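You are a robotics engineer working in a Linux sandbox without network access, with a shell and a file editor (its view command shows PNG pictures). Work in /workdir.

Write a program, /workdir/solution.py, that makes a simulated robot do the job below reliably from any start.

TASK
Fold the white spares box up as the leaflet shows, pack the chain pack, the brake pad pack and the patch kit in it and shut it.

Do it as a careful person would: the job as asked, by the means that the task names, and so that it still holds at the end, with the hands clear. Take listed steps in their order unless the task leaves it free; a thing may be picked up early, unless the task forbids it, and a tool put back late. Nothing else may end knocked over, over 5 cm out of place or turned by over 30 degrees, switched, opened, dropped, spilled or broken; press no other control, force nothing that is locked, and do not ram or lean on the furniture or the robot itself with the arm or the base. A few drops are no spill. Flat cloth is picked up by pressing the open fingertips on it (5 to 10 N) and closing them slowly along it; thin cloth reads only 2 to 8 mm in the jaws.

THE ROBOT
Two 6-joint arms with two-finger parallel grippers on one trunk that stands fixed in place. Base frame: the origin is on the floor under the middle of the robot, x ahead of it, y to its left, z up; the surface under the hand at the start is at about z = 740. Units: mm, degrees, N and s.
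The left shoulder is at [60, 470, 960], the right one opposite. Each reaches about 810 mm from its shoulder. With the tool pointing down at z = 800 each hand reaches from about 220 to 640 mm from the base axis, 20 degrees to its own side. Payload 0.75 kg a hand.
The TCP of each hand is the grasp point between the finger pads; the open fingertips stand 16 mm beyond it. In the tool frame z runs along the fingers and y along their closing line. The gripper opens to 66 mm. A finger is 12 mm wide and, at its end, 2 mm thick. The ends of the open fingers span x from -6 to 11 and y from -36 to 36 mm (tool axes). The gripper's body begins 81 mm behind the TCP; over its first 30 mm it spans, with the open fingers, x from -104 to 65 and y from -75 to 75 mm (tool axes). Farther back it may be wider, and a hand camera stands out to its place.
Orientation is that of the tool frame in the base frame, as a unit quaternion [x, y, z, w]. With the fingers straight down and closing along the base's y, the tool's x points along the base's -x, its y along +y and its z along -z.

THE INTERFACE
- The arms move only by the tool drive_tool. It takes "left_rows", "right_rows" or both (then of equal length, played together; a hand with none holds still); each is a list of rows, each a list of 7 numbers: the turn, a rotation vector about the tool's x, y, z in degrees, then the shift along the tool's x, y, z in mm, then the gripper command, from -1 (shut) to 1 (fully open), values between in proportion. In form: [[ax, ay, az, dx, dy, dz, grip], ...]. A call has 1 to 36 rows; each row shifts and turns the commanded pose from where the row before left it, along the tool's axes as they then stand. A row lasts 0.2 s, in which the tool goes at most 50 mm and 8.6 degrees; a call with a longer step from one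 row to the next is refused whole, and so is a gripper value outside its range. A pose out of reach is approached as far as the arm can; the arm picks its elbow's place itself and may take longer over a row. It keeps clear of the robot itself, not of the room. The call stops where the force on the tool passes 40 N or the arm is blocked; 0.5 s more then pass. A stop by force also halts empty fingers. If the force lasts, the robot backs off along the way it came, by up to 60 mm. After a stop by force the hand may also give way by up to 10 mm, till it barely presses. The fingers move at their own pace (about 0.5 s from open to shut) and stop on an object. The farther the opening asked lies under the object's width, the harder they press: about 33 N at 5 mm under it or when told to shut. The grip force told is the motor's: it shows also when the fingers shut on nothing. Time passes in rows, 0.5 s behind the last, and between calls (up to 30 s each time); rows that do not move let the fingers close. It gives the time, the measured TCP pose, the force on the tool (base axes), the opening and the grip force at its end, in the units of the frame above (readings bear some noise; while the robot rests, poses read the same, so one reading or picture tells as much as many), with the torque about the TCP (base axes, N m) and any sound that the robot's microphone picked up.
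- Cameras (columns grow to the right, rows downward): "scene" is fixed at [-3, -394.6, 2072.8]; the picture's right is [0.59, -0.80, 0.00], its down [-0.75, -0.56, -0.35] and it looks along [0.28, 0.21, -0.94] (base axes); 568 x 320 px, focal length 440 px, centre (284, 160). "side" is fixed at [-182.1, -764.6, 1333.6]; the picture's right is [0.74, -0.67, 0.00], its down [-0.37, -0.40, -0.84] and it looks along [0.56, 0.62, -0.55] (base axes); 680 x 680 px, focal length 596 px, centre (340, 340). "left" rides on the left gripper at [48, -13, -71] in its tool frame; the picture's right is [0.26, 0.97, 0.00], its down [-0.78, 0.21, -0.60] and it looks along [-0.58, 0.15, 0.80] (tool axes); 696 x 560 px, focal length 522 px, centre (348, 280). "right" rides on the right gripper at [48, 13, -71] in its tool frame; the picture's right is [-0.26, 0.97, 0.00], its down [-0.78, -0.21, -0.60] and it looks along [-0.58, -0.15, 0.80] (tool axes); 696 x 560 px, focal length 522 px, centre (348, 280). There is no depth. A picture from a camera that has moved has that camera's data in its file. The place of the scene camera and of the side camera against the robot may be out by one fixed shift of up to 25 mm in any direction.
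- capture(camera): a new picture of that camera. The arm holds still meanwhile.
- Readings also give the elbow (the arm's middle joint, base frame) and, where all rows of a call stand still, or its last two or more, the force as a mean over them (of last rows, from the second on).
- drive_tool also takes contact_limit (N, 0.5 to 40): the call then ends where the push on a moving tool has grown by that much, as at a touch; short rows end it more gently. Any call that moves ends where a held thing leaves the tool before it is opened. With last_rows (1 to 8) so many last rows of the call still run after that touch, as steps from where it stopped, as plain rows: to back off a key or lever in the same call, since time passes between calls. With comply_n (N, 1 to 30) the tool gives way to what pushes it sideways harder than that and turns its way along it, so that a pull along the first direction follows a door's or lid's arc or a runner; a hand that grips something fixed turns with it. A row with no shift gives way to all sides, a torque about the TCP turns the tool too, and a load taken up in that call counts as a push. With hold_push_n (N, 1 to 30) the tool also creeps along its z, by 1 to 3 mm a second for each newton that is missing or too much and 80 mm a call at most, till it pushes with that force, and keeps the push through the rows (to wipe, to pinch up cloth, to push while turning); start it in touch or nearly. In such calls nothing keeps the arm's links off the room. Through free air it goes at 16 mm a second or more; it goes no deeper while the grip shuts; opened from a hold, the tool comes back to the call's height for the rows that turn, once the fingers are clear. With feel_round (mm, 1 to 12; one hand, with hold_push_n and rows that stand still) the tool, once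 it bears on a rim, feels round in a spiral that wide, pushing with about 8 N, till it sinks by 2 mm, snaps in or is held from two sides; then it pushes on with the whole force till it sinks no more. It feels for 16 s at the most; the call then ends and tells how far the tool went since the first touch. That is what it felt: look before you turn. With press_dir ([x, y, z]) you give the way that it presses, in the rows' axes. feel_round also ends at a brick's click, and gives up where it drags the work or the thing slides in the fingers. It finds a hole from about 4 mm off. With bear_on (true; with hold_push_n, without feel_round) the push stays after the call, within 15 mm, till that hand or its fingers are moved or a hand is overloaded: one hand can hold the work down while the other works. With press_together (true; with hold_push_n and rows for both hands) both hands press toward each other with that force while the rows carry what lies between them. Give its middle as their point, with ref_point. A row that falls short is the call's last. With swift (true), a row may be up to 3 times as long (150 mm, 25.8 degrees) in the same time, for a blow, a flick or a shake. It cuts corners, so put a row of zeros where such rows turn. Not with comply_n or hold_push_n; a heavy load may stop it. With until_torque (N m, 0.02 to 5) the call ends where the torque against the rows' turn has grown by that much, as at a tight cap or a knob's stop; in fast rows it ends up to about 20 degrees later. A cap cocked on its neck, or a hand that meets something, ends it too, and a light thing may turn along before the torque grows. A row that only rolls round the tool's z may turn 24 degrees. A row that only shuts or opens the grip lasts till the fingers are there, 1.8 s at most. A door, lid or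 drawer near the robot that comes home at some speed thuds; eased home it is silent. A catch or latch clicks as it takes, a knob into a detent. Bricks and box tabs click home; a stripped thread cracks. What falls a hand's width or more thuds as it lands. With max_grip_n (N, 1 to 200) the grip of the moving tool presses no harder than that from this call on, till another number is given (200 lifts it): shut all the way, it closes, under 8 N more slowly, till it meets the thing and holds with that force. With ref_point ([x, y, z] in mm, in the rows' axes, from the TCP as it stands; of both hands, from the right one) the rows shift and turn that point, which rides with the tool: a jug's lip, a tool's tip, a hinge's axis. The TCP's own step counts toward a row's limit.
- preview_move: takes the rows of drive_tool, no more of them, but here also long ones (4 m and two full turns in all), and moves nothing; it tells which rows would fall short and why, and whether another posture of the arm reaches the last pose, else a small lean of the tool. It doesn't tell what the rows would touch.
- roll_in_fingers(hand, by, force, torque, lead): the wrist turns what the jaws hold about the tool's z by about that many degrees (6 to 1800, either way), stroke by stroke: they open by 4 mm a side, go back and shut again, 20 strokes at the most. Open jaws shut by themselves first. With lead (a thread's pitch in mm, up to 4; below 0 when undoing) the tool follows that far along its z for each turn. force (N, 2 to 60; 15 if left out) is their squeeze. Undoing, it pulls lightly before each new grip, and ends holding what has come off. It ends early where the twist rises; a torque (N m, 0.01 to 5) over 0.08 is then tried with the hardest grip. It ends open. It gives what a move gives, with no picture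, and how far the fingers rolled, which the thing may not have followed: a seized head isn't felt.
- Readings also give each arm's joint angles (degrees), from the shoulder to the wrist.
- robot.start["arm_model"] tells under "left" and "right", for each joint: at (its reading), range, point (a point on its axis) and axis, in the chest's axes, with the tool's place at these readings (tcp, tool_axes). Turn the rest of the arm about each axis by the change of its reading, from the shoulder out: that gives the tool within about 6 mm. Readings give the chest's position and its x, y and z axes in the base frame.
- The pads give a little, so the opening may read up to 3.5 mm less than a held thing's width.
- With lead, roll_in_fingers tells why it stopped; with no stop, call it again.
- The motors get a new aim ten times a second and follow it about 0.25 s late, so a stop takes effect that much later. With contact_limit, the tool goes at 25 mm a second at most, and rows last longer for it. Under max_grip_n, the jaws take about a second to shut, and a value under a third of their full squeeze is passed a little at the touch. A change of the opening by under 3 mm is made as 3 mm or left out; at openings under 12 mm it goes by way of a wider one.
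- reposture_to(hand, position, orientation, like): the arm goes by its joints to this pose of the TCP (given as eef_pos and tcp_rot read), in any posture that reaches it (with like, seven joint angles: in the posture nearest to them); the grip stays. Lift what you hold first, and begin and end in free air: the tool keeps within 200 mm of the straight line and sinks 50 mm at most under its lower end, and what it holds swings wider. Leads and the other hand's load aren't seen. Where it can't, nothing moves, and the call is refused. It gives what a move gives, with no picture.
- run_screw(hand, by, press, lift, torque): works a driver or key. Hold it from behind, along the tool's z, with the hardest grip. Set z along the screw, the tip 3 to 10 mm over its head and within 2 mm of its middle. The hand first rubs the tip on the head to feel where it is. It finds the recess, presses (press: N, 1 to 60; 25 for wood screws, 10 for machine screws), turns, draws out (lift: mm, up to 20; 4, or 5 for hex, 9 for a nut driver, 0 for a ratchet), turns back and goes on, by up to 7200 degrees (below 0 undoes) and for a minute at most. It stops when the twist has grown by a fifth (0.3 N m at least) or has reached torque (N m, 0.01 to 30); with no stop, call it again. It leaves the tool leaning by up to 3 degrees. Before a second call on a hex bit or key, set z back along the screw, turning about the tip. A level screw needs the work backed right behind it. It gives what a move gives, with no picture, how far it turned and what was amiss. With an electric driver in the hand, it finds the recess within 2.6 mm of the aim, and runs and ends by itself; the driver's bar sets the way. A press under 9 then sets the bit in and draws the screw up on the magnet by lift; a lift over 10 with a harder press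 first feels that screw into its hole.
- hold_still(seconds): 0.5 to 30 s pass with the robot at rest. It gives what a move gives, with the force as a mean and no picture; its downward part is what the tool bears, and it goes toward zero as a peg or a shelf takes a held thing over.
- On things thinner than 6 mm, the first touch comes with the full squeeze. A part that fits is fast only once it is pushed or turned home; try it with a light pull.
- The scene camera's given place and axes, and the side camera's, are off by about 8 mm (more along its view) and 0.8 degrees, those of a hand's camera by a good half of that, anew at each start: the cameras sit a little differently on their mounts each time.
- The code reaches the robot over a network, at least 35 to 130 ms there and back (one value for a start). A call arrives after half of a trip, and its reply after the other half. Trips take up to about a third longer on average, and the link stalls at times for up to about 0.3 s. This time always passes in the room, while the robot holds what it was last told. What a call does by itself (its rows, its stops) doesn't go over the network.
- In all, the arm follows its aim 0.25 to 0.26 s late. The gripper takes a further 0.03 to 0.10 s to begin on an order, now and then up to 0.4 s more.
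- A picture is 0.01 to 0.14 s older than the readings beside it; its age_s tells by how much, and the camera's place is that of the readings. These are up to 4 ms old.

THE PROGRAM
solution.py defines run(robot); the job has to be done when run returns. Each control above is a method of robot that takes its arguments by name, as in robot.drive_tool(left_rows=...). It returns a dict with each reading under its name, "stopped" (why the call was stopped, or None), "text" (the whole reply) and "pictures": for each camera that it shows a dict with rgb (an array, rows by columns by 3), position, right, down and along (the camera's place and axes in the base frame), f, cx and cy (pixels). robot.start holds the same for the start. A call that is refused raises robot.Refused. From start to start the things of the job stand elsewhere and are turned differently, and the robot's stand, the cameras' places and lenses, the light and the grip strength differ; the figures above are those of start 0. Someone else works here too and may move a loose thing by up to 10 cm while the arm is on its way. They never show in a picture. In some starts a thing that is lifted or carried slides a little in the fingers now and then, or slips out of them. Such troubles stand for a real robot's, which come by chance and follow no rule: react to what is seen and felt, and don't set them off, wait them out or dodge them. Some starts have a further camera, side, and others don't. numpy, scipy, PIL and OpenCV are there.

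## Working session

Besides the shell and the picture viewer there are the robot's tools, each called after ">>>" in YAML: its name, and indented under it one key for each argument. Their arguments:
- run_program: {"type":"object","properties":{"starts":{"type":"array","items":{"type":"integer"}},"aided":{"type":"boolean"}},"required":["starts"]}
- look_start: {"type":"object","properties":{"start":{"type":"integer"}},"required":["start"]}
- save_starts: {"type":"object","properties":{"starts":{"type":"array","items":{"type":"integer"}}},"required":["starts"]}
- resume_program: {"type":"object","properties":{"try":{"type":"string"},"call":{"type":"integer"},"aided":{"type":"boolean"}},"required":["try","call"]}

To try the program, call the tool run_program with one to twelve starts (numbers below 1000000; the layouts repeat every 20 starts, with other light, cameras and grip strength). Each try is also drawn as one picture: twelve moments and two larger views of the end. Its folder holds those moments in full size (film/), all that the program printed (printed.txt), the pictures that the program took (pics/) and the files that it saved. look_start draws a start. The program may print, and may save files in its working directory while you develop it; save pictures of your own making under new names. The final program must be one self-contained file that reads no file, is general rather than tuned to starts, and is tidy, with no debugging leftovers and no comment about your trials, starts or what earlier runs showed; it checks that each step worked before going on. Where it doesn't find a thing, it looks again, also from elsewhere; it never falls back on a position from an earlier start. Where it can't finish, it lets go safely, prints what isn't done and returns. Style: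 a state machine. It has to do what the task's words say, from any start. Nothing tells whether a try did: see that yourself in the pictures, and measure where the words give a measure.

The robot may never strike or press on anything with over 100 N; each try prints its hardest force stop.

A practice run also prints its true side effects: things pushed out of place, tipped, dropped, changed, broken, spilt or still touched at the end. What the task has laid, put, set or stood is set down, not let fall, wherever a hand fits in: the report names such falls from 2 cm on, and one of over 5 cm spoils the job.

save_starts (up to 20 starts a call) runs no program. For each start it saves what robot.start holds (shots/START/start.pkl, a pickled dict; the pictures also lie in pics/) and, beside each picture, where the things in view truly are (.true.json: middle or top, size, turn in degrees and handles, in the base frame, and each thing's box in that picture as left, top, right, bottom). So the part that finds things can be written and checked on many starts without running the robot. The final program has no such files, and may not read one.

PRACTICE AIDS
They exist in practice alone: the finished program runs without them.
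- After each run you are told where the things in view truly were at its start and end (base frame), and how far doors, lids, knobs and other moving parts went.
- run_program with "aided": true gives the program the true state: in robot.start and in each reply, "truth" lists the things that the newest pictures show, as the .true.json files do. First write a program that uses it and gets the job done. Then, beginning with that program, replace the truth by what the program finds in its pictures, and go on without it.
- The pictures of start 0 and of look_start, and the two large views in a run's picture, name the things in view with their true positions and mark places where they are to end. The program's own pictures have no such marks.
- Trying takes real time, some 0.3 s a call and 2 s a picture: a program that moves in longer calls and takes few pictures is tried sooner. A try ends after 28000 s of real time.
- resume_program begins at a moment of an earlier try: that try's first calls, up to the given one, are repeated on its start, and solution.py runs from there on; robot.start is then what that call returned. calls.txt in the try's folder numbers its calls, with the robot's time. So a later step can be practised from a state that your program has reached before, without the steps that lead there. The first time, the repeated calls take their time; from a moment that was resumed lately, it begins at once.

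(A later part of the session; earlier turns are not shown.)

```bash
cd /workdir/dev; ls -la; wc -l *.py
```

```text
total 308
drwxr-xr-x 2 agent agent  4096 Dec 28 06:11 .
drwxr-xr-x 9 agent agent  4096 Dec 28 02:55 ..
-rw-r--r-- 1 agent agent  8571 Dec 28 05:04 a_geom.py
-rw-r--r-- 1 agent agent 15412 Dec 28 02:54 b_vision.py
-rw-r--r-- 1 agent agent  4180 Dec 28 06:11 b_wpacks.py
-rw-r--r-- 1 agent agent  1666 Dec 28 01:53 base0.py
-rwxr-xr-x 1 agent agent   441 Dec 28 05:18 build.sh
-rw-r--r-- 1 agent agent 10864 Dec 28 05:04 c_motion.py
-rw-r--r-- 1 agent agent   674 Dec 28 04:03 crops.py
-rw-r--r-- 1 agent agent  4286 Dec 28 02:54 d_sight.py
-rw-r--r-- 1 agent agent  6401 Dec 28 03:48 dbg.py
-rw-r--r-- 1 agent agent  1102 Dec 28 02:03 e1.py
-rw-r--r-- 1 agent agent  1309 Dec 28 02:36 e2.py
-rw-r--r-- 1 agent agent  1279 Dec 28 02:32 e3.py
-rw-r--r-- 1 agent agent  1481 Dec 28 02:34 e4.py
-rw-r--r-- 1 agent agent  1290 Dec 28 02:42 e5.py
-rw-r--r-- 1 agent agent  1459 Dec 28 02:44 e6.py
-rw-r--r-- 1 agent agent  1351 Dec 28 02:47 e7.py
-rw-r--r-- 1 agent agent  4526 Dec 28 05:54 e_hinge.py
-rw-r--r-- 1 agent agent 21477 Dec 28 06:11 f_folds.py
-rw-r--r-- 1 agent agent  4786 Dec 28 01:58 fitblank.py
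-rw-r--r-- 1 agent agent  3260 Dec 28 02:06 fitfinger.py
-rw-r--r-- 1 agent agent  5793 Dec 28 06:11 g_pack.py
-rw-r--r-- 1 agent agent  1939 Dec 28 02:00 kin.py
-rw-r--r-- 1 agent agent  4580 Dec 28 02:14 lib1.py
-rw-r--r-- 1 agent agent   646 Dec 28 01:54 mont.py
-rw-r--r-- 1 agent agent 23787 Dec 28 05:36 old_f_folds_c7.py.txt
-rw-r--r-- 1 agent agent  1588 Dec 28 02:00 p_arm.py
-rw-r--r-- 1 agent agent   870 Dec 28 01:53 p_look.py
-rw-r--r-- 1 agent agent  1875 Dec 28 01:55 p_look2.py
-rw-r--r-- 1 agent agent  1771 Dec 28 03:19 replay.py
-rw-r--r-- 1 agent agent   773 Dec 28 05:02 s1.py
-rw-r--r-- 1 agent agent   971 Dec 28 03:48 s2.py
-rw-r--r-- 1 agent agent  1832 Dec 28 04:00 scan.py
-rw-r--r-- 1 agent agent  1038 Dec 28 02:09 t_err.py
-rw-r--r-- 1 agent agent  2093 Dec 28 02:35 t_err2.py
-rw-r--r-- 1 agent agent  1588 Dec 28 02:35 t_err3.py
-rw-r--r-- 1 agent agent   986 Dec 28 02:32 t_kp.py
-rw-r--r-- 1 agent agent   434 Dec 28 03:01 t_kp2.py
-rw-r--r-- 1 agent agent  1095 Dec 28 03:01 t_kp3.py
-rw-r--r-- 1 agent agent  1508 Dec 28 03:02 t_lag.py
-rw-r--r-- 1 agent agent   838 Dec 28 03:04 t_lag2.py
-rw-r--r-- 1 agent agent   876 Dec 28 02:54 t_start.py
-rw-r--r-- 1 agent agent   902 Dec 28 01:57 util.py
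-rw-r--r-- 1 agent agent  2592 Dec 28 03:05 x1.py
-rw-r--r-- 1 agent agent  1289 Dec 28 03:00 x2.py
-rw-r--r-- 1 agent agent  2104 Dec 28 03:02 x3.py
-rw-r--r-- 1 agent agent  3654 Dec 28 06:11 y0.py
-rw-r--r-- 1 agent agent  4028 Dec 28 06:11 y1.py
-rw-r--r-- 1 agent agent  5973 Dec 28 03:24 y2.py
   217 a_geom.py
   292 b_vision.py
    76 b_wpacks.py
    36 base0.py
   223 c_motion.py
     9 crops.py
    98 d_sight.py
    98 dbg.py
    20 e1.py
    22 e2.py
    23 e3.py
    19 e4.py
    23 e5.py
    27 e6.py
    22 e7.py
    97 e_hinge.py
   351 f_folds.py
    79 fitblank.py
    53 fitfinger.py
   108 g_pack.py
    32 kin.py
    79 lib1.py
    13 mont.py
    25 p_arm.py
    21 p_look.py
    29 p_look2.py
    26 replay.py
     9 s1.py
    13 s2.py
    33 scan.py
    14 t_err.py
    30 t_err2.py
    23 t_err3.py
    17 t_kp.py
     7 t_kp2.py
    16 t_kp3.py
    21 t_lag.py
    13 t_lag2.py
    13 t_start.py
    17 util.py
    38 x1.py
    19 x2.py
    33 x3.py
    70 y0.py
    79 y1.py
    89 y2.py
  2672 total
```

```bash
cd /workdir/dev; cat g_pack.py; cat y1.py
```

```text
# ---------------------------------------------------------------- packing

BERTHS = {"chain pack": (54, 0), "patch kit": (-62, 8), "brake pad pack": (-8, 8)}
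GRIP_DEPTH, GENTLE = 11, 12
OVER_WALLS = BENCH + 92         # with the fingertips this high, a held pack passes over the box's walls


def gripping(pack, tilt, gap, toward, **options):
    """The left hand across a pack's width, leaning along it toward this side, its larger camera underneath."""
    along = pack.R[:, 0] * np.sign(pack.R[:, 0] @ toward)
    return Pose(pack.foot + (pack.size[2] - GRIP_DEPTH) * EZ, frame(-along * sin(tilt) - EZ * cos(tilt), np.cross(EZ, along)),
                gap, **options)


class Packing:
    """Finding the packs and moving them with the left hand."""

    def __init__(self, body, sight):
        self.body, self.sight, self.arm = body, sight, body.arms["left"]

    def seen_in(self, view, name):
        spot = spot_pack(view, name)
        if spot is None:
            return None
        within = (abs((spot - self.sight.box.origin) @ self.sight.box.R)[:2] < (HALF_U, HALF_V)).all()
        pack = fit_pack(view, name, spot, (FLOOR,) if within else (BOARD, BENCH))
        t = self.body.robot.things.get(name) #dev
        if t: log(f'{name[:5]} {pack.score:.2f}', pack.foot - vec(*t['centre'][:2], t['foot_top_z'][0]), f"{wrap(2 * (pack.yaw - t['yaw'])) / 2:.0f}") #dev
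        return pack if pack.score > 0.68 else None

    def look_from(self, pose):
        self.body.travel("left", pose, SAFE)
        return self.sight.view("left")[0]

    def find(self, name):
        """Looks for a pack with the scene camera and then closely, from several sides if need be."""
        spot = spot_pack(self.sight.view("scene")[0], name)
        spots = [] if spot is None else [(spot, turn) for turn in (0, 40, -40)]
        spots += [(vec(x, y, BOARD + 70), 0) for y in (100, 260, -80) for x in (430, 310)]
        for spot, turn in spots:
            guess = Pack(name, vec(*spot[:2], BOARD), 90 + turn)
            pose = gripping(guess, 25, FULL_GAP, EY).shifted((spot[2] - BOARD + 110) * EZ)
            if self.arm.follow([pose]) is not None:
                pack = self.seen_in(self.look_from(pose), name)
                if pack:
                    return pack
        raise Setback(f"the {name} is not to be seen")

    def setting_down(self, name, tilt, u, v):
        """The hand's pose at a berth. Next to a side wall the pack is tipped, to keep the outer finger off the wall."""
        box, size = self.sight.box, PACKS[name]
        level = gripping(Pack(name, box.at(u, v, CARD), box["yaw"] + 90), tilt, size[1], box.v)
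        side = np.sign(u) * (abs(u) > 40)
        edge, turn = box.at(u - side * size[1] / 2, v, CARD), rot(box.v, -15 * side)
        return Pose(edge + turn @ (level.tip() - edge), turn @ level.R, size[1], grip=0)

    def pick(self, name, berth):
        """Takes a pack in the way that suits its berth, and lifts it. Returns the hand's tilt."""
        pack = self.find(name)
        for _ in range(3):
            gap, toward = min(FULL_GAP, pack.size[1] + 18), unit(SHOULDER["left"] - pack.foot) + EY
            tilt = min((22, 28), key=lambda t: t + sum(self.arm.strain([pose.shifted(80 * EZ), pose]) for pose in (
                gripping(pack, t, gap, toward), self.setting_down(name, t, *berth))))
            above = gripping(pack, tilt, gap, toward).shifted(80 * EZ)
            again = self.seen_in(self.look_from(above), name) or self.find(name)
            moved, pack = np.linalg.norm(again.foot - pack.foot), again
            if moved < 20:
                break
        pose = gripping(pack, tilt, gap, toward, pace=10)
        self.body.move("left", pose.shifted(25 * EZ), pose)
        self.body.work("left", Pose(pose.tip(), pose.R, gap, grip=0), max_grip_n=GENTLE)
        log(f'g{self.arm.gap:.1f}') #dev
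        if not -5 < self.arm.gap - pack.size[1] < 3:
            self.body.work("left", Pose(pose.tip(), pose.R, gap, grip=gap), pose.shifted(80 * EZ))
            raise Setback(f"the {name} is not squarely between the fingers")
        self.body.work("left", Pose(np.r_[pose.tip()[:2], OVER_WALLS], pose.R, pack.size[1], grip=0, pace=15))
        return tilt

    def put(self, name, tilt, berth):
        width = PACKS[name][1]
        down = self.setting_down(name, tilt, *berth)
        self.body.travel("left", down.shifted((OVER_WALLS - down.tip()[2]) * EZ), OVER_WALLS)
        self.sight.look("right")
        down = self.setting_down(name, tilt, *berth)
        self.body.move("left", down.shifted(70 * EZ), down.shifted(22 * EZ, 12))
        log('err', self.sight.box.R.T @ (self.arm.pose().tip() - down.tip())) #dev
        self.body.work("left", down.shifted(-0.5 * EZ, 6))
        log('err', self.sight.box.R.T @ (self.arm.pose().tip() - down.tip()), f'g{self.arm.gap:.1f}') #dev
        released = Pose(down.tip(), down.R, width + 5, grip=width + 5)
        self.body.work("left", released, released)
        self.sight.stirred(1.5, 0.7)
        self.body.move("left", backed_off(released, 20, 8), backed_off(released, 20).shifted(70 * EZ))

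    def observe(self):
        """Puts the right hand where its camera looks into the box, over the lid."""
        box = self.sight.box
        self.body.travel("right", Pose(box.at(0, -215, 250), frame(-EZ, box.u), FULL_GAP), BENCH + 250)

    def inventory(self):
        """The packs that lie in the box, as seen from above."""
        box = self.sight.box
        tip = box.at(0, 0, 165)
        self.body.travel("left", Pose(tip, frame(-box.v * sin(28) - EZ * cos(28), -box.u), FULL_GAP), SAFE)
        self.sight.look("left")
        view = self.sight.view("left")[0]
        return {name: pack for name in PACKS for pack in [self.seen_in(view, name)] if pack}
PARK=Pose(vec(300,250,950),DOWN,66)
class Job:
    def __init__(s, robot):
        s.body = Body(robot); s.sight = Sight(s.body); s.arms = s.body.arms; s.folds = Folds(s.body, s.sight)
    def survey(job):
        S, body = job.sight, job.body
        S.look('scene',(200,180,12),(6,3,2)); [S.learn_mount(h) for h in HANDS]; S.look('right',(56,9,8),(32,16,8,4,3))
        [body.anchor(h) for h in HANDS]
        for u,v,spin in ((0,190,0),(-40,200,70),(0,200,-60)):
            tip=S.box.at(u,v,150); body.travel('left',Pose(tip,leaning('left',tip,22,spin),66),890); S.look('left',(24,4,6))
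        body.travel('left',PARK,900)
        for u,v,spin in ((20,60,90),(20,-120,-80),(-40,0,0)):
            body.travel('right',Pose(S.box.at(u,v,170),rot(EZ,spin)@DOWN,66),900)
            S.look('right',(24,4,6))
def attempt(job,f,*a):
    r=job.body.robot; body=job.body
    try: f(*a)
    except Setback as e:
        log('!!',str(e)[:70])
        for h in HANDS:
            p=body.arms[h].pose()
            if p.tip()[2]<830:
                p=Pose(p.tip(),p.R,p.gap,grip=min(66,p.gap+15)); body.work(h,p,p.shifted(-p.R[:,2]*50),max_grip_n=200); body.anchor(h)
        job.sight.stirred(10,2)
    flush(f.__name__[:5],a[0],'->',r.T.get(a[0]) if isinstance(a[0],str) else brief(r.T))
def recentre(job,target=STATION,tol=12,yaw=0):
    T=job.body.robot.T
    off=np.hypot(T['x']-target[0],T['y']-target[1])>tol
    if max(T['far side'],T['near side'])>55:
        if off or abs(T['yaw']-yaw)>5: attempt(job,job.folds.carry,*target,yaw)
    elif off: attempt(job,job.folds.shove,target)
PARKS={'left':PARK,'right':Pose(vec(330,-440,900),DOWN,66)}
def park(job,h):
    if np.linalg.norm(job.arms[h].aim.tip()-PARKS[h].tip())>20: job.body.travel(h,PARKS[h],890)
def st_front(job):
    F=job.folds; T=job.body.robot.T
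    park(job,'left')
    for k in range(5):
        if T['rim']+T['inner']<13: attempt(job,F.thumb_stroke,'inner')
    F.pin((0,115),'front',0,(25,18),20); F.lever_inner_wall(100,-42); F.lift_off('right'); flush(brief(T))
    F.pin((0,-28),'base',36,(26,18)); F.lever_inner_wall(156,0); F.lift_off('right'); flush(brief(T)); park(job,'left')
    for k in range(5):
        if T['front']<26: attempt(job,F.thumb_stroke,'front')
    checkpoint(job,'front')
    recentre(job,vec(345,-134),8,-3)
    F.pin((0,-28),'base',36,(26,18)); F.roll_front(); F.lift_off('right'); flush(); park(job,'left')
    checkpoint(job,'rolled')
    return T['rim']>80
def st_flaps(job):
    F=job.folds; T=job.body.robot.T
    for name,place,yaw,up in (('far wing',vec(400,-140),-18,88),('near wing',vec(400,-140),6,88),('flap',vec(380,-140),0,0)):
        recentre(job,place,25,yaw)
        for k in range(9):
            if T[name]<36: attempt(job,F.thumb_stroke,name)
            elif T[name]<up: attempt(job,F.fold_over,name,160)
    recentre(job,vec(345,-125),10,-3); park(job,'right')
    checkpoint(job,'flaps')
    return min(T['far wing'],T['near wing'])>85
def st_raise(job):
    F=job.folds; T=job.body.robot.T
    F.hold_down('left',(0,20),tilts=(20,25)); F.raise_lid(); F.lift_off('left',100); flush(); checkpoint(job,'raised')
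    return T['back']>40
def in_box(job):
    T=job.body.robot.T; b=Box(x=T['x'],y=T['y'],yaw=T['yaw'])
    return ' '.join(f"{n[:5]}{(b.R.T@(vec(*t['centre'])-b.origin)).round()}{wrap(2*(t['yaw']-T['yaw']-90))/2:.0f}/{t['tilt']}" for n in PACKS for t in [job.body.robot.things.get(n)] if t)
def st_pack(job):
    P=Packing(job.body,job.sight); P.observe()
    for n in PACKS:
        tilt=P.pick(n,BERTHS[n]); P.put(n,tilt,BERTHS[n]); P.inventory(); flush(tilt,in_box(job),'\n  ')
    checkpoint(job,'packed'); return True
def run(robot):
    job=Job(Spy(robot)); watch(job); r=job.body.robot; F=job.folds
    restore(job); T=r.T; r.capture(camera='scene')
    try:
        st_pack(job); park(job,'left')
        F.swing_lid(148); r.capture(camera='scene'); flush()
        checkpoint(job,'lowered')
        if T['back']>80 and T['lid']>45 and abs(T['yaw'])<12: F.tuck_flap()
    finally: flush()
```

```bash
cd /workdir/dev; cat a_geom.py; cat c_motion.py
```

```text
"""Folds a roll-end mailer box from its flat blank, packs three spares in it and shuts it."""
import copy
import re

import cv2
import numpy as np
from scipy.ndimage import map_coordinates
from scipy.spatial.transform import Rotation


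# ---------------------------------------------------------------- geometry

def vec(*values):
    return np.array(values, float)


EX, EY, EZ = np.eye(3)
BENCH = 740.0


def unit(v):
    v = np.asarray(v, float)
    return v / np.maximum(np.linalg.norm(v, axis=-1, keepdims=True), 1e-9)


def cos(degrees):
    return np.cos(np.radians(degrees))


def sin(degrees):
    return np.sin(np.radians(degrees))


def wrap(degrees):
    return (degrees + 180) % 360 - 180


def rot(axis, degrees):
    x, y, z = axis
    k = np.array([[0, -z, y], [z, 0, -x], [-y, x, 0]])
    return np.eye(3) + sin(degrees) * k + (1 - cos(degrees)) * k @ k


def from_rotvec(v):
    return rot(unit(v), np.linalg.norm(v))


def to_rotvec(R):
    return Rotation.from_matrix(R).as_rotvec(degrees=True)


def frame(z, y):
    """The tool's axes for fingers that point along z and close along y."""
    z = unit(z)
    y = unit(np.asarray(y, float) - z * np.dot(y, z))
    return np.column_stack([np.cross(y, z), y, z])


DOWN = frame(-EZ, EY)


# ---------------------------------------------------------------- the arms

HANDS = ("left", "right")
MIRROR = {"left": -1, "right": 1}
SHOULDER = {"left": vec(60, 470, 960), "right": vec(60, -470, 960)}
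UPPER_ARM, FOREARM, HAND = vec(59.55, 0, 300), 300.0, 199.75
FLANGE_TO_TOOL = np.array([[0, 0, 1], [0, 1, 0], [-1, 0, 0]], float)
JOINT_MIN, JOINT_MAX = vec(-175, -104, 2, -175, -105, -175), vec(175, 70, 178, 175, 126, 175)
TIP = vec(2.5, 0, 16.6)
FULL_GAP = 66.0


def chain(hand, q):
    """The tool's pose, and a point and the axis of each joint."""
    s = MIRROR[hand]
    waist = rot(EZ, s * q[0])
    upper = waist @ rot(EY, q[1])
    fore = upper @ rot(EY, q[2] - 90)
    rolled = fore @ rot(EX, s * q[3])
    bent = rolled @ rot(EY, q[4])
    elbow = SHOULDER[hand] + upper @ UPPER_ARM
    wrist = elbow + fore[:, 0] * FOREARM
    points = np.array([SHOULDER[hand], SHOULDER[hand], elbow, wrist, wrist, wrist])
    axes = np.array([s * EZ, waist[:, 1], waist[:, 1], s * fore[:, 0], rolled[:, 1], s * bent[:, 0]])
    return wrist + bent[:, 0] * HAND, bent @ rot(EX, s * q[5]) @ FLANGE_TO_TOOL, points, axes


def joints_for(hand, p, R, near=None):
    """The joint angles for a tool pose, with the wrist turned like `near` if given; None out of reach."""
    s = MIRROR[hand]
    flange = R @ FLANGE_TO_TOOL.T
    d = p - flange[:, 0] * HAND - SHOULDER[hand]
    out, reach, upper = np.hypot(d[0], d[1]), np.linalg.norm(d), np.linalg.norm(UPPER_ARM)
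    c = (upper ** 2 + reach ** 2 - FOREARM ** 2) / (2 * upper * reach)
    if abs(c) > 1:
        return None
    rise = np.arctan2(d[2], out) + np.arccos(c)
    waist = np.degrees(np.arctan2(d[1], d[0]))
    shoulder = np.degrees(np.arctan2(UPPER_ARM[2], UPPER_ARM[0]) - rise)
    pitch = -np.degrees(np.arctan2(d[2] - upper * np.sin(rise), out - upper * np.cos(rise)))
    M = (rot(EZ, waist) @ rot(EY, pitch)).T @ flange
    roll, bend, spin = np.degrees([np.arctan2(M[1, 0], -M[2, 0]), np.arccos(np.clip(M[0, 0], -1, 1)),
                                   np.arctan2(M[0, 1], M[0, 2])])
    arm = (s * waist, shoulder, pitch + 90 - shoulder)
    postures = (vec(*arm, s * roll, bend, s * spin), vec(*arm, wrap(s * roll + 180), -bend, wrap(s * spin + 180)))
    q = postures[0] if near is None else min(postures, key=lambda c: abs(wrap(c[3] - near[3])))
    return q if (q >= JOINT_MIN).all() and (q <= JOINT_MAX).all() else None


def jacobian(hand, q):
    """The TCP's shift (mm) and the tool's turn (degrees) for a degree of each joint."""
    p, _, points, axes = chain(hand, q)
    return np.vstack([np.radians(np.cross(axes, p - points)).T, axes.T])


def cuboid(xs, ys, zs):
    return np.array([(x, y, z) for x in xs for y in ys for z in zs], float)


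def gripper_parts(hand, gap):
    """Convex parts of a gripper as corner points in its tool frame."""
    tip = cuboid((-2.3, 7.4), (0, 1.6), (16.6,))
    waist = cuboid((-20, 18), (4.7, 22.5), (-32,))
    heel = cuboid((-25, 28), (6, 28), (-42, -73))
    parts = [(np.vstack(ends) + (0, gap / 2, 0)) * (1, side, 1)
             for side in (-1, 1) for ends in ((tip, waist), (waist, heel))]
    return parts + [cuboid((-26, 22), (-77, 77), (-73, -101)),
                    cuboid((22, 65), MIRROR[hand] * vec(1, 25), (-66, -92)),
                    cuboid((-105, -30), (-25, 25), (-88, -132)),
                    cuboid((-32, 28), (-28, 28), (-101, -225))]


def arm_parts(hand, q):
    """Convex parts of an arm behind its gripper, in the base frame."""
    _, _, points, _ = chain(hand, q)
    ball = np.vstack([np.eye(3), -np.eye(3), cuboid(*[(-0.6, 0.6)] * 3)])
    foot = SHOULDER[hand] - 120 * EZ
    links = ((foot, points[1], 95), (points[1], points[2], 75), (points[2], points[3], 52))
    return [np.vstack([a + radius * ball, b + radius * ball]) for a, b, radius in links]


# ---------------------------------------------------------------- the box
# Box frame: origin under the middle of the base, u across, v toward the rolled front wall, w up.

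CARD = 3.0
HALF_U, HALF_V, WALL, RIM = 96.5, 81.5, 53.3, 6.6
EAR_V, FLAP_V = 78.2, -288.0


def symmetric(half):
    return half + [(-u, v) for u, v in reversed(half)]


def make_panels():
    """name: (parent, a point on its crease, the crease's axis, outline in the flat blank)."""
    panels = {
        "base": (None, (0, 0), EX, symmetric([(96.5, -81.5), (96.5, 81.5)])),
        "front": ("base", (0, 81.5), EX, symmetric([(97.8, 81.5), (97.8, 134.8)])),
        "rim": ("front", (0, 134.8), EX, symmetric([(94.3, 134.8), (94.3, 141.4)])),
        "inner": ("rim", (0, 141.4), EX, symmetric([(94.2, 141.4), (91.4, 193.5), (71, 193.5), (68, 196.4),
                                                    (38, 196.4), (35, 193.5)])),
        "back": ("base", (0, -81.5), -EX, symmetric([(96.5, -134.5), (96.5, -81.5)])),
        "lid": ("back", (0, -134.5), -EX, symmetric([(92.5, -288), (92.5, -134.5)])),
        "flap": ("lid", (0, -288), -EX, symmetric([(76, -334), (88.2, -288)]))}
    wing = [(92.5, -282.3), (137.7, -264.8), (137.7, -191), (125.5, -168), (114.4, -153), (101.4, -143), (92.5, -140)]
    side = [(96.5, -78.2), (150, -78.2), (150, 78.2), (96.5, 78.2)]
    ear = [(99, 78.2), (148.3, 78.2), (148.3, 118.8), (138.2, 139), (99, 139)]
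    for name, s in (("far", 1), ("near", -1)):
        def mirrored(outline, t=1):
            return [(s * u, t * v) for u, v in outline][::s * t]
        panels[name + " side"] = ("base", (s * 96.5, 0), -s * EY, mirrored(side))
        panels[name + " front ear"] = (name + " side", (s * 124, 78.2), EX, mirrored(ear))
        panels[name + " back ear"] = (name + " side", (s * 124, -78.2), -EX, mirrored(ear, -1))
        panels[name + " wing"] = ("lid", (s * 92.5, -211), -s * EY, mirrored(wing))
    return {name: (parent, vec(*point, CARD / 2), axis, np.array(outline, float))
            for name, (parent, point, axis, outline) in panels.items()}


PANELS = make_panels()
CREASES = [name for name in PANELS if name != "base"]
SLOTS = [np.array([(s * 53.3 + du, v) for du, v in ((-18.2, 73.3), (-18.2, 77.6), (18.2, 77.6), (18.2, 73.3))])
         for s in (-1, 1)]


class Box:
    """The box's pose and the angle of each crease."""
    POSE = ["x", "y", "z", "roll", "pitch", "yaw"]

    def __init__(self, **values):
        self.values = {**dict.fromkeys(self.POSE + CREASES, 0.0), "z": BENCH, **values}
        v = self.values
        self.origin = vec(v["x"], v["y"], v["z"])
        self.R = from_rotvec((v["roll"], v["pitch"], 0)) @ rot(EZ, v["yaw"])
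        self.u, self.v = self.R[:, 0], self.R[:, 1]
        self.placed = {"base": (self.R, self.origin)}
        for name in CREASES:
            parent, point, axis, _ = PANELS[name]
            R, t = self.placed[parent]
            turn = rot(axis, v[name])
            self.placed[name] = (R @ turn, R @ (point - turn @ point) + t)

    def __getitem__(self, name):
        return self.values[name]

    def but(self, changes):
        return Box(**{**self.values, **changes})

    def at(self, u, v, w=0.0, panel="base"):
        """Where a point of the flat blank is now."""
        R, t = self.placed[panel]
        return R @ vec(u, v, w) + t

    def crease(self, name):
        parent, point, axis, _ = PANELS[name]
        R, t = self.placed[parent]
        return R @ point + t, R @ axis


# ---------------------------------------------------------------- moving the arms

STIFFNESS = vec(1.6, 4.6, 3.9, 0.8, 1.1, 0.75)              # N m for a degree of each joint
LAG_BAND = vec(0.3, 0.63, 0.47, 0.18, 0.16, 0.3)            # degrees by which friction holds a joint back
STAND_X, STAND_TOP = 176.0, 848.0                           # the robot's own stand, with a margin
BOARD_Y, PACK_TOP = -15.0, 769.0                            # the packs lie to the left of this
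NO_PUSH = np.zeros(3)
GRIPPER_BODY = {hand: np.vstack(gripper_parts(hand, 0)[4:]) for hand in HANDS}


class Setback(Exception):
    """A step went wrong in a way that a new look and a new try may mend."""


class Pose:
    """A gripper pose, given by the place of one fingertip (finger -1 or 1) or of the point between them (0).

    `push` is the force that this point is to exert, `grip` the opening asked for where it isn't `gap`,
    and `pace` the millimetres of a row on the way here.
    """

    def __init__(self, tip, R, gap, finger=0, push=NO_PUSH, grip=None, pace=25.0):
        lever = R @ (TIP + EY * finger * gap / 2)
        self.tcp, self.R, self.gap, self.pace = tip - lever, R, gap, pace
        self.wrench = np.r_[push, np.cross(lever, push)]
        self.grip = gap if grip is None else grip
        self.sudden = grip is not None

    def tip(self, finger=0):
        return self.tcp + self.R @ (TIP + EY * finger * self.gap / 2)

    def shifted(self, shift, pace=25.0):
        return Pose(self.tip() + shift, self.R, self.gap, grip=self.grip if self.sudden else None, pace=pace)

    def rows_from(self, start):
        turn = np.linalg.norm(to_rotvec(start.R.T @ self.R))
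        return max(1, int(np.ceil(max(np.linalg.norm(self.tcp - start.tcp) / self.pace, turn / min(self.pace / 2, 6.5),
                                      np.linalg.norm((self.wrench - start.wrench)[:3]) / 6) - 1e-6)))

    def steps_from(self, start, count):
        turn = to_rotvec(start.R.T @ self.R)
        for t in np.arange(1, count + 1) / count:
            yield (start.tcp + (self.tcp - start.tcp) * t, start.R @ from_rotvec(turn * t),
                   start.wrench + (self.wrench - start.wrench) * t,
                   self.grip if self.sudden or start.sudden else start.grip + (self.grip - start.grip) * t)


def sag(hand, q):
    """The degrees by which each joint has to be asked for more, for the arm's own weight."""
    p, R, points, axes = chain(hand, q)
    weights = ((points[2], 4.9, 2), (points[3], 3.7, 3), (p - 115 * R[:, 2], 4.9, 6))
    return sum(w * (np.cross(at - points, EZ) * axes).sum(1) * (np.arange(6) < joints)
               for at, w, joints in weights) / 1000 / STIFFNESS


class Arm:
    """One arm: what it reads, where it truly is and what it has been told."""

    def __init__(self, hand, readings):
        self.hand = hand
        self.offset = np.zeros(6)
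        self.read(readings)
        self.restart(self.read_pose)

    def read(self, readings):
        hand = self.hand
        self.read_pose = vec(*readings[hand + "_eef_pos"]), Rotation.from_quat(readings[hand + "_tcp_rot"]).as_matrix()
        self.read_q = np.delete(vec(*readings[hand + "_joint angles"]), 2)
        self.gap, self.squeeze = readings[hand + "_finger_gap"], readings[hand + "_grip_force"]
        self.force = vec(*readings[hand + "_wrist_force"])

    def restart(self, told):
        self.told = told
        self.aim, self.lag, self.bias = self.pose(), np.zeros(6), np.zeros(6)

    @property
    def q(self):
        return self.read_q + self.offset

    def pose(self):
        p, R = chain(self.hand, self.q)[:2]
        return Pose(p + R @ TIP, R, self.gap)

    def recalibrate(self, offset):
        """Takes new joint offsets; the pose last aimed at moves with them, since the arm doesn't."""
        (p0, R0), (p1, R1) = (chain(self.hand, self.read_q + o)[:2] for o in (self.offset, offset))
        self.aim.tcp, self.aim.R = self.aim.tcp + p1 - p0, R1 @ R0.T @ self.aim.R
        self.offset = offset.copy()

    def follow(self, poses, q=None):
        """The joint angles along these poses, or None where the arm can't go through them."""
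        path = []
        for start, end in zip(poses[:1] + poses, poses):
            count = 1 + int(np.linalg.norm(to_rotvec(start.R.T @ end.R)) / 6)
            for tcp, R, _, _ in end.steps_from(start, count):
                q = joints_for(self.hand, tcp, R, q)
                if q is None or (path and abs(q - path[-1]).max() > 45):
                    return None
                parts = GRIPPER_BODY[self.hand] @ R.T + tcp
                floor = np.where(parts[:, 0] < STAND_X, STAND_TOP, np.where(parts[:, 1] > BOARD_Y, PACK_TOP + 6, BENCH + 4))
                if (parts[:, 2] < floor).any():
                    return None
                path.append(q)

    def strain(self, poses):
        """How awkward these poses are: the wrist's travel, its nearness to its limits and the arm's stretch."""
        path = self.follow(poses)
        if path is None:
            return np.inf
        return (abs(np.diff(path[:, 3:], axis=0)).sum() / 3 + 8 * max(0, 15 - abs(path[:, 4]).min())
                + 3 * max(0, abs(path[:, [3, 5]]).max() - 150) + 3 * max(0, 45 - path[:, 2].min()))

    def rows(self, steps):
        """Rows of drive_tool for these steps, allowing for the joints' offsets, friction and give."""
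        q, lag, (p, R), rows = self.q, self.lag, self.told, []
        moved = np.zeros(6)
        for tcp, axes, wrench, grip in steps:
            goal = joints_for(self.hand, tcp, axes, q)
            if goal is None:
                raise Setback("a pose is out of reach")
            change = goal - q
            moved = np.where(change * moved > 0, moved, 0) + change
            lag = np.clip(lag + 4 * change, -LAG_BAND, LAG_BAND)
            give = jacobian(self.hand, goal).T @ (wrench * np.repeat((np.degrees(1), 1), 3)) / 1000 / STIFFNESS
            q = goal
            told_q = goal - self.offset + sag(self.hand, goal) + self.bias + lag + give
            to_p, to_R = chain(self.hand, told_q)[:2]
            turn, shift = to_rotvec(R.T @ to_R), R.T @ (to_p - p)
            turn, shift = (a * min(1, most / max(np.linalg.norm(a), 1e-9)) for a, most in ((turn, 8.5), (shift, 49)))
            rows.append([float(a) for a in (*turn, *shift, np.clip(2 * grip / FULL_GAP - 1, -1, 1))])
            p, R = p + R @ shift, R @ from_rotvec(turn)
        return rows, ((p, R), told_q, lag, moved)

    def settle(self, plan, touching):
        """Notes what was told, and learns from where the arm came to rest in free air."""
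        self.told, told_q, self.lag, moved = plan
        if not touching:
            lag = told_q - self.read_q - sag(self.hand, self.q) - self.bias
            surprise = np.where(abs(moved) > 1.0, 0.4 * (lag - self.lag), lag - lag.clip(-LAG_BAND, LAG_BAND))
            bias = np.clip(self.bias + surprise, -1.5, 1.5)
            self.lag, self.bias = np.clip(lag + self.bias - bias, -LAG_BAND, LAG_BAND), bias


class Body:
    """Both arms, and the calls that move them."""

    def __init__(self, robot):
        self.robot = robot
        self.arms = {hand: Arm(hand, robot.start) for hand in HANDS}
        self.heard = ""

    def note(self, reply):
        for arm in self.arms.values():
            arm.read(reply)
        self.heard += " ".join(line for line in reply["text"].split("\n") if re.search("sound|hear|click|thud|microph", line))

    def dwell(self, seconds):
        self.note(self.robot.hold_still(seconds=seconds))

    def anchor(self, hand):
        """Tells an arm in free air to go where it is, so that its command is known."""
        arm = self.arms[hand]
        p, R = chain(hand, arm.read_q + sag(hand, arm.q))[:2]
        self.note(self.robot.reposture_to(hand=hand, position=p.tolist(), like=np.insert(arm.read_q, 2, 0).tolist(),
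                                          orientation=Rotation.from_matrix(R).as_quat().tolist()))
        arm.restart((p, R))

    def play(self, steps, aims, touching, options):
        """Runs the steps in calls of drive_tool. Card that springs out of the fingers ends a call but not the move."""
        while any(steps.values()):
            plans = {hand: self.arms[hand].rows(steps[hand][:36]) for hand in steps}
            reply = self.robot.drive_tool(**{hand + "_rows": rows for hand, (rows, _) in plans.items()}, **options)
            self.note(reply)
            done = 36
            if reply["stopped"] or "out of reach" in reply["text"]:
                for hand in steps:
                    self.arms[hand].restart(self.arms[hand].read_pose)
                slip = re.search(r"row (\d+).*left the tool", reply["stopped"] or "")
                if not slip or not touching:
                    log(reply["text"][:260]) #dev
                    raise Setback(reply["stopped"] or "a pose is out of reach")
                done = int(slip[1])
                log('(slip)') #dev
            else:
                for hand, (_, plan) in plans.items():
                    self.arms[hand].settle(plan, touching)
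            steps = {hand: rest[done:] for hand, rest in steps.items()}
        for hand, aim in aims.items():
            self.arms[hand].aim = copy.copy(aim)

    def together(self, paths, touching=False, **options):
        """Moves the hands straight from pose to pose, in step."""
        steps, aims = {hand: [] for hand in paths}, {hand: self.arms[hand].aim for hand in paths}
        for poses in zip(*paths.values()):
            count = max(pose.rows_from(aims[hand]) for hand, pose in zip(paths, poses))
            for hand, pose in zip(paths, poses):
                steps[hand] += pose.steps_from(aims[hand], count)
                aims[hand] = pose
        self.play(steps, aims, touching, options)

    def move(self, hand, *poses, **options):
        self.together({hand: poses}, **options)

    def work(self, hand, *poses, **options):
        """Moves in touch with something."""
        self.together({hand: poses}, touching=True, **options)

    def travel(self, hand, pose, height):
        """Goes to a pose by way of a height, turning the joints evenly in between."""
        arm = self.arms[hand]
        start, end = (p.shifted(EZ * max(0, height - p.tip()[2]), 35) for p in (arm.aim, pose))
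        q0, q1 = arm.follow([start], arm.q), arm.follow([end])
        if q0 is None or q1 is None:
            raise Setback("a pose is out of reach")
        way = [arm.aim, start]
        for t in np.linspace(0, 1, 2 + int(abs(q1 - q0).max() / 5))[1:]:
            p, R = chain(hand, (q0 + (q1 - q0) * t)[0])[:2]
            tip = p + R @ TIP
            way.append(Pose(np.r_[tip[:2], max(tip[2], height)], R, pose.gap, grip=pose.grip, pace=40))
        self.move(hand, *way[1:], pose)
```

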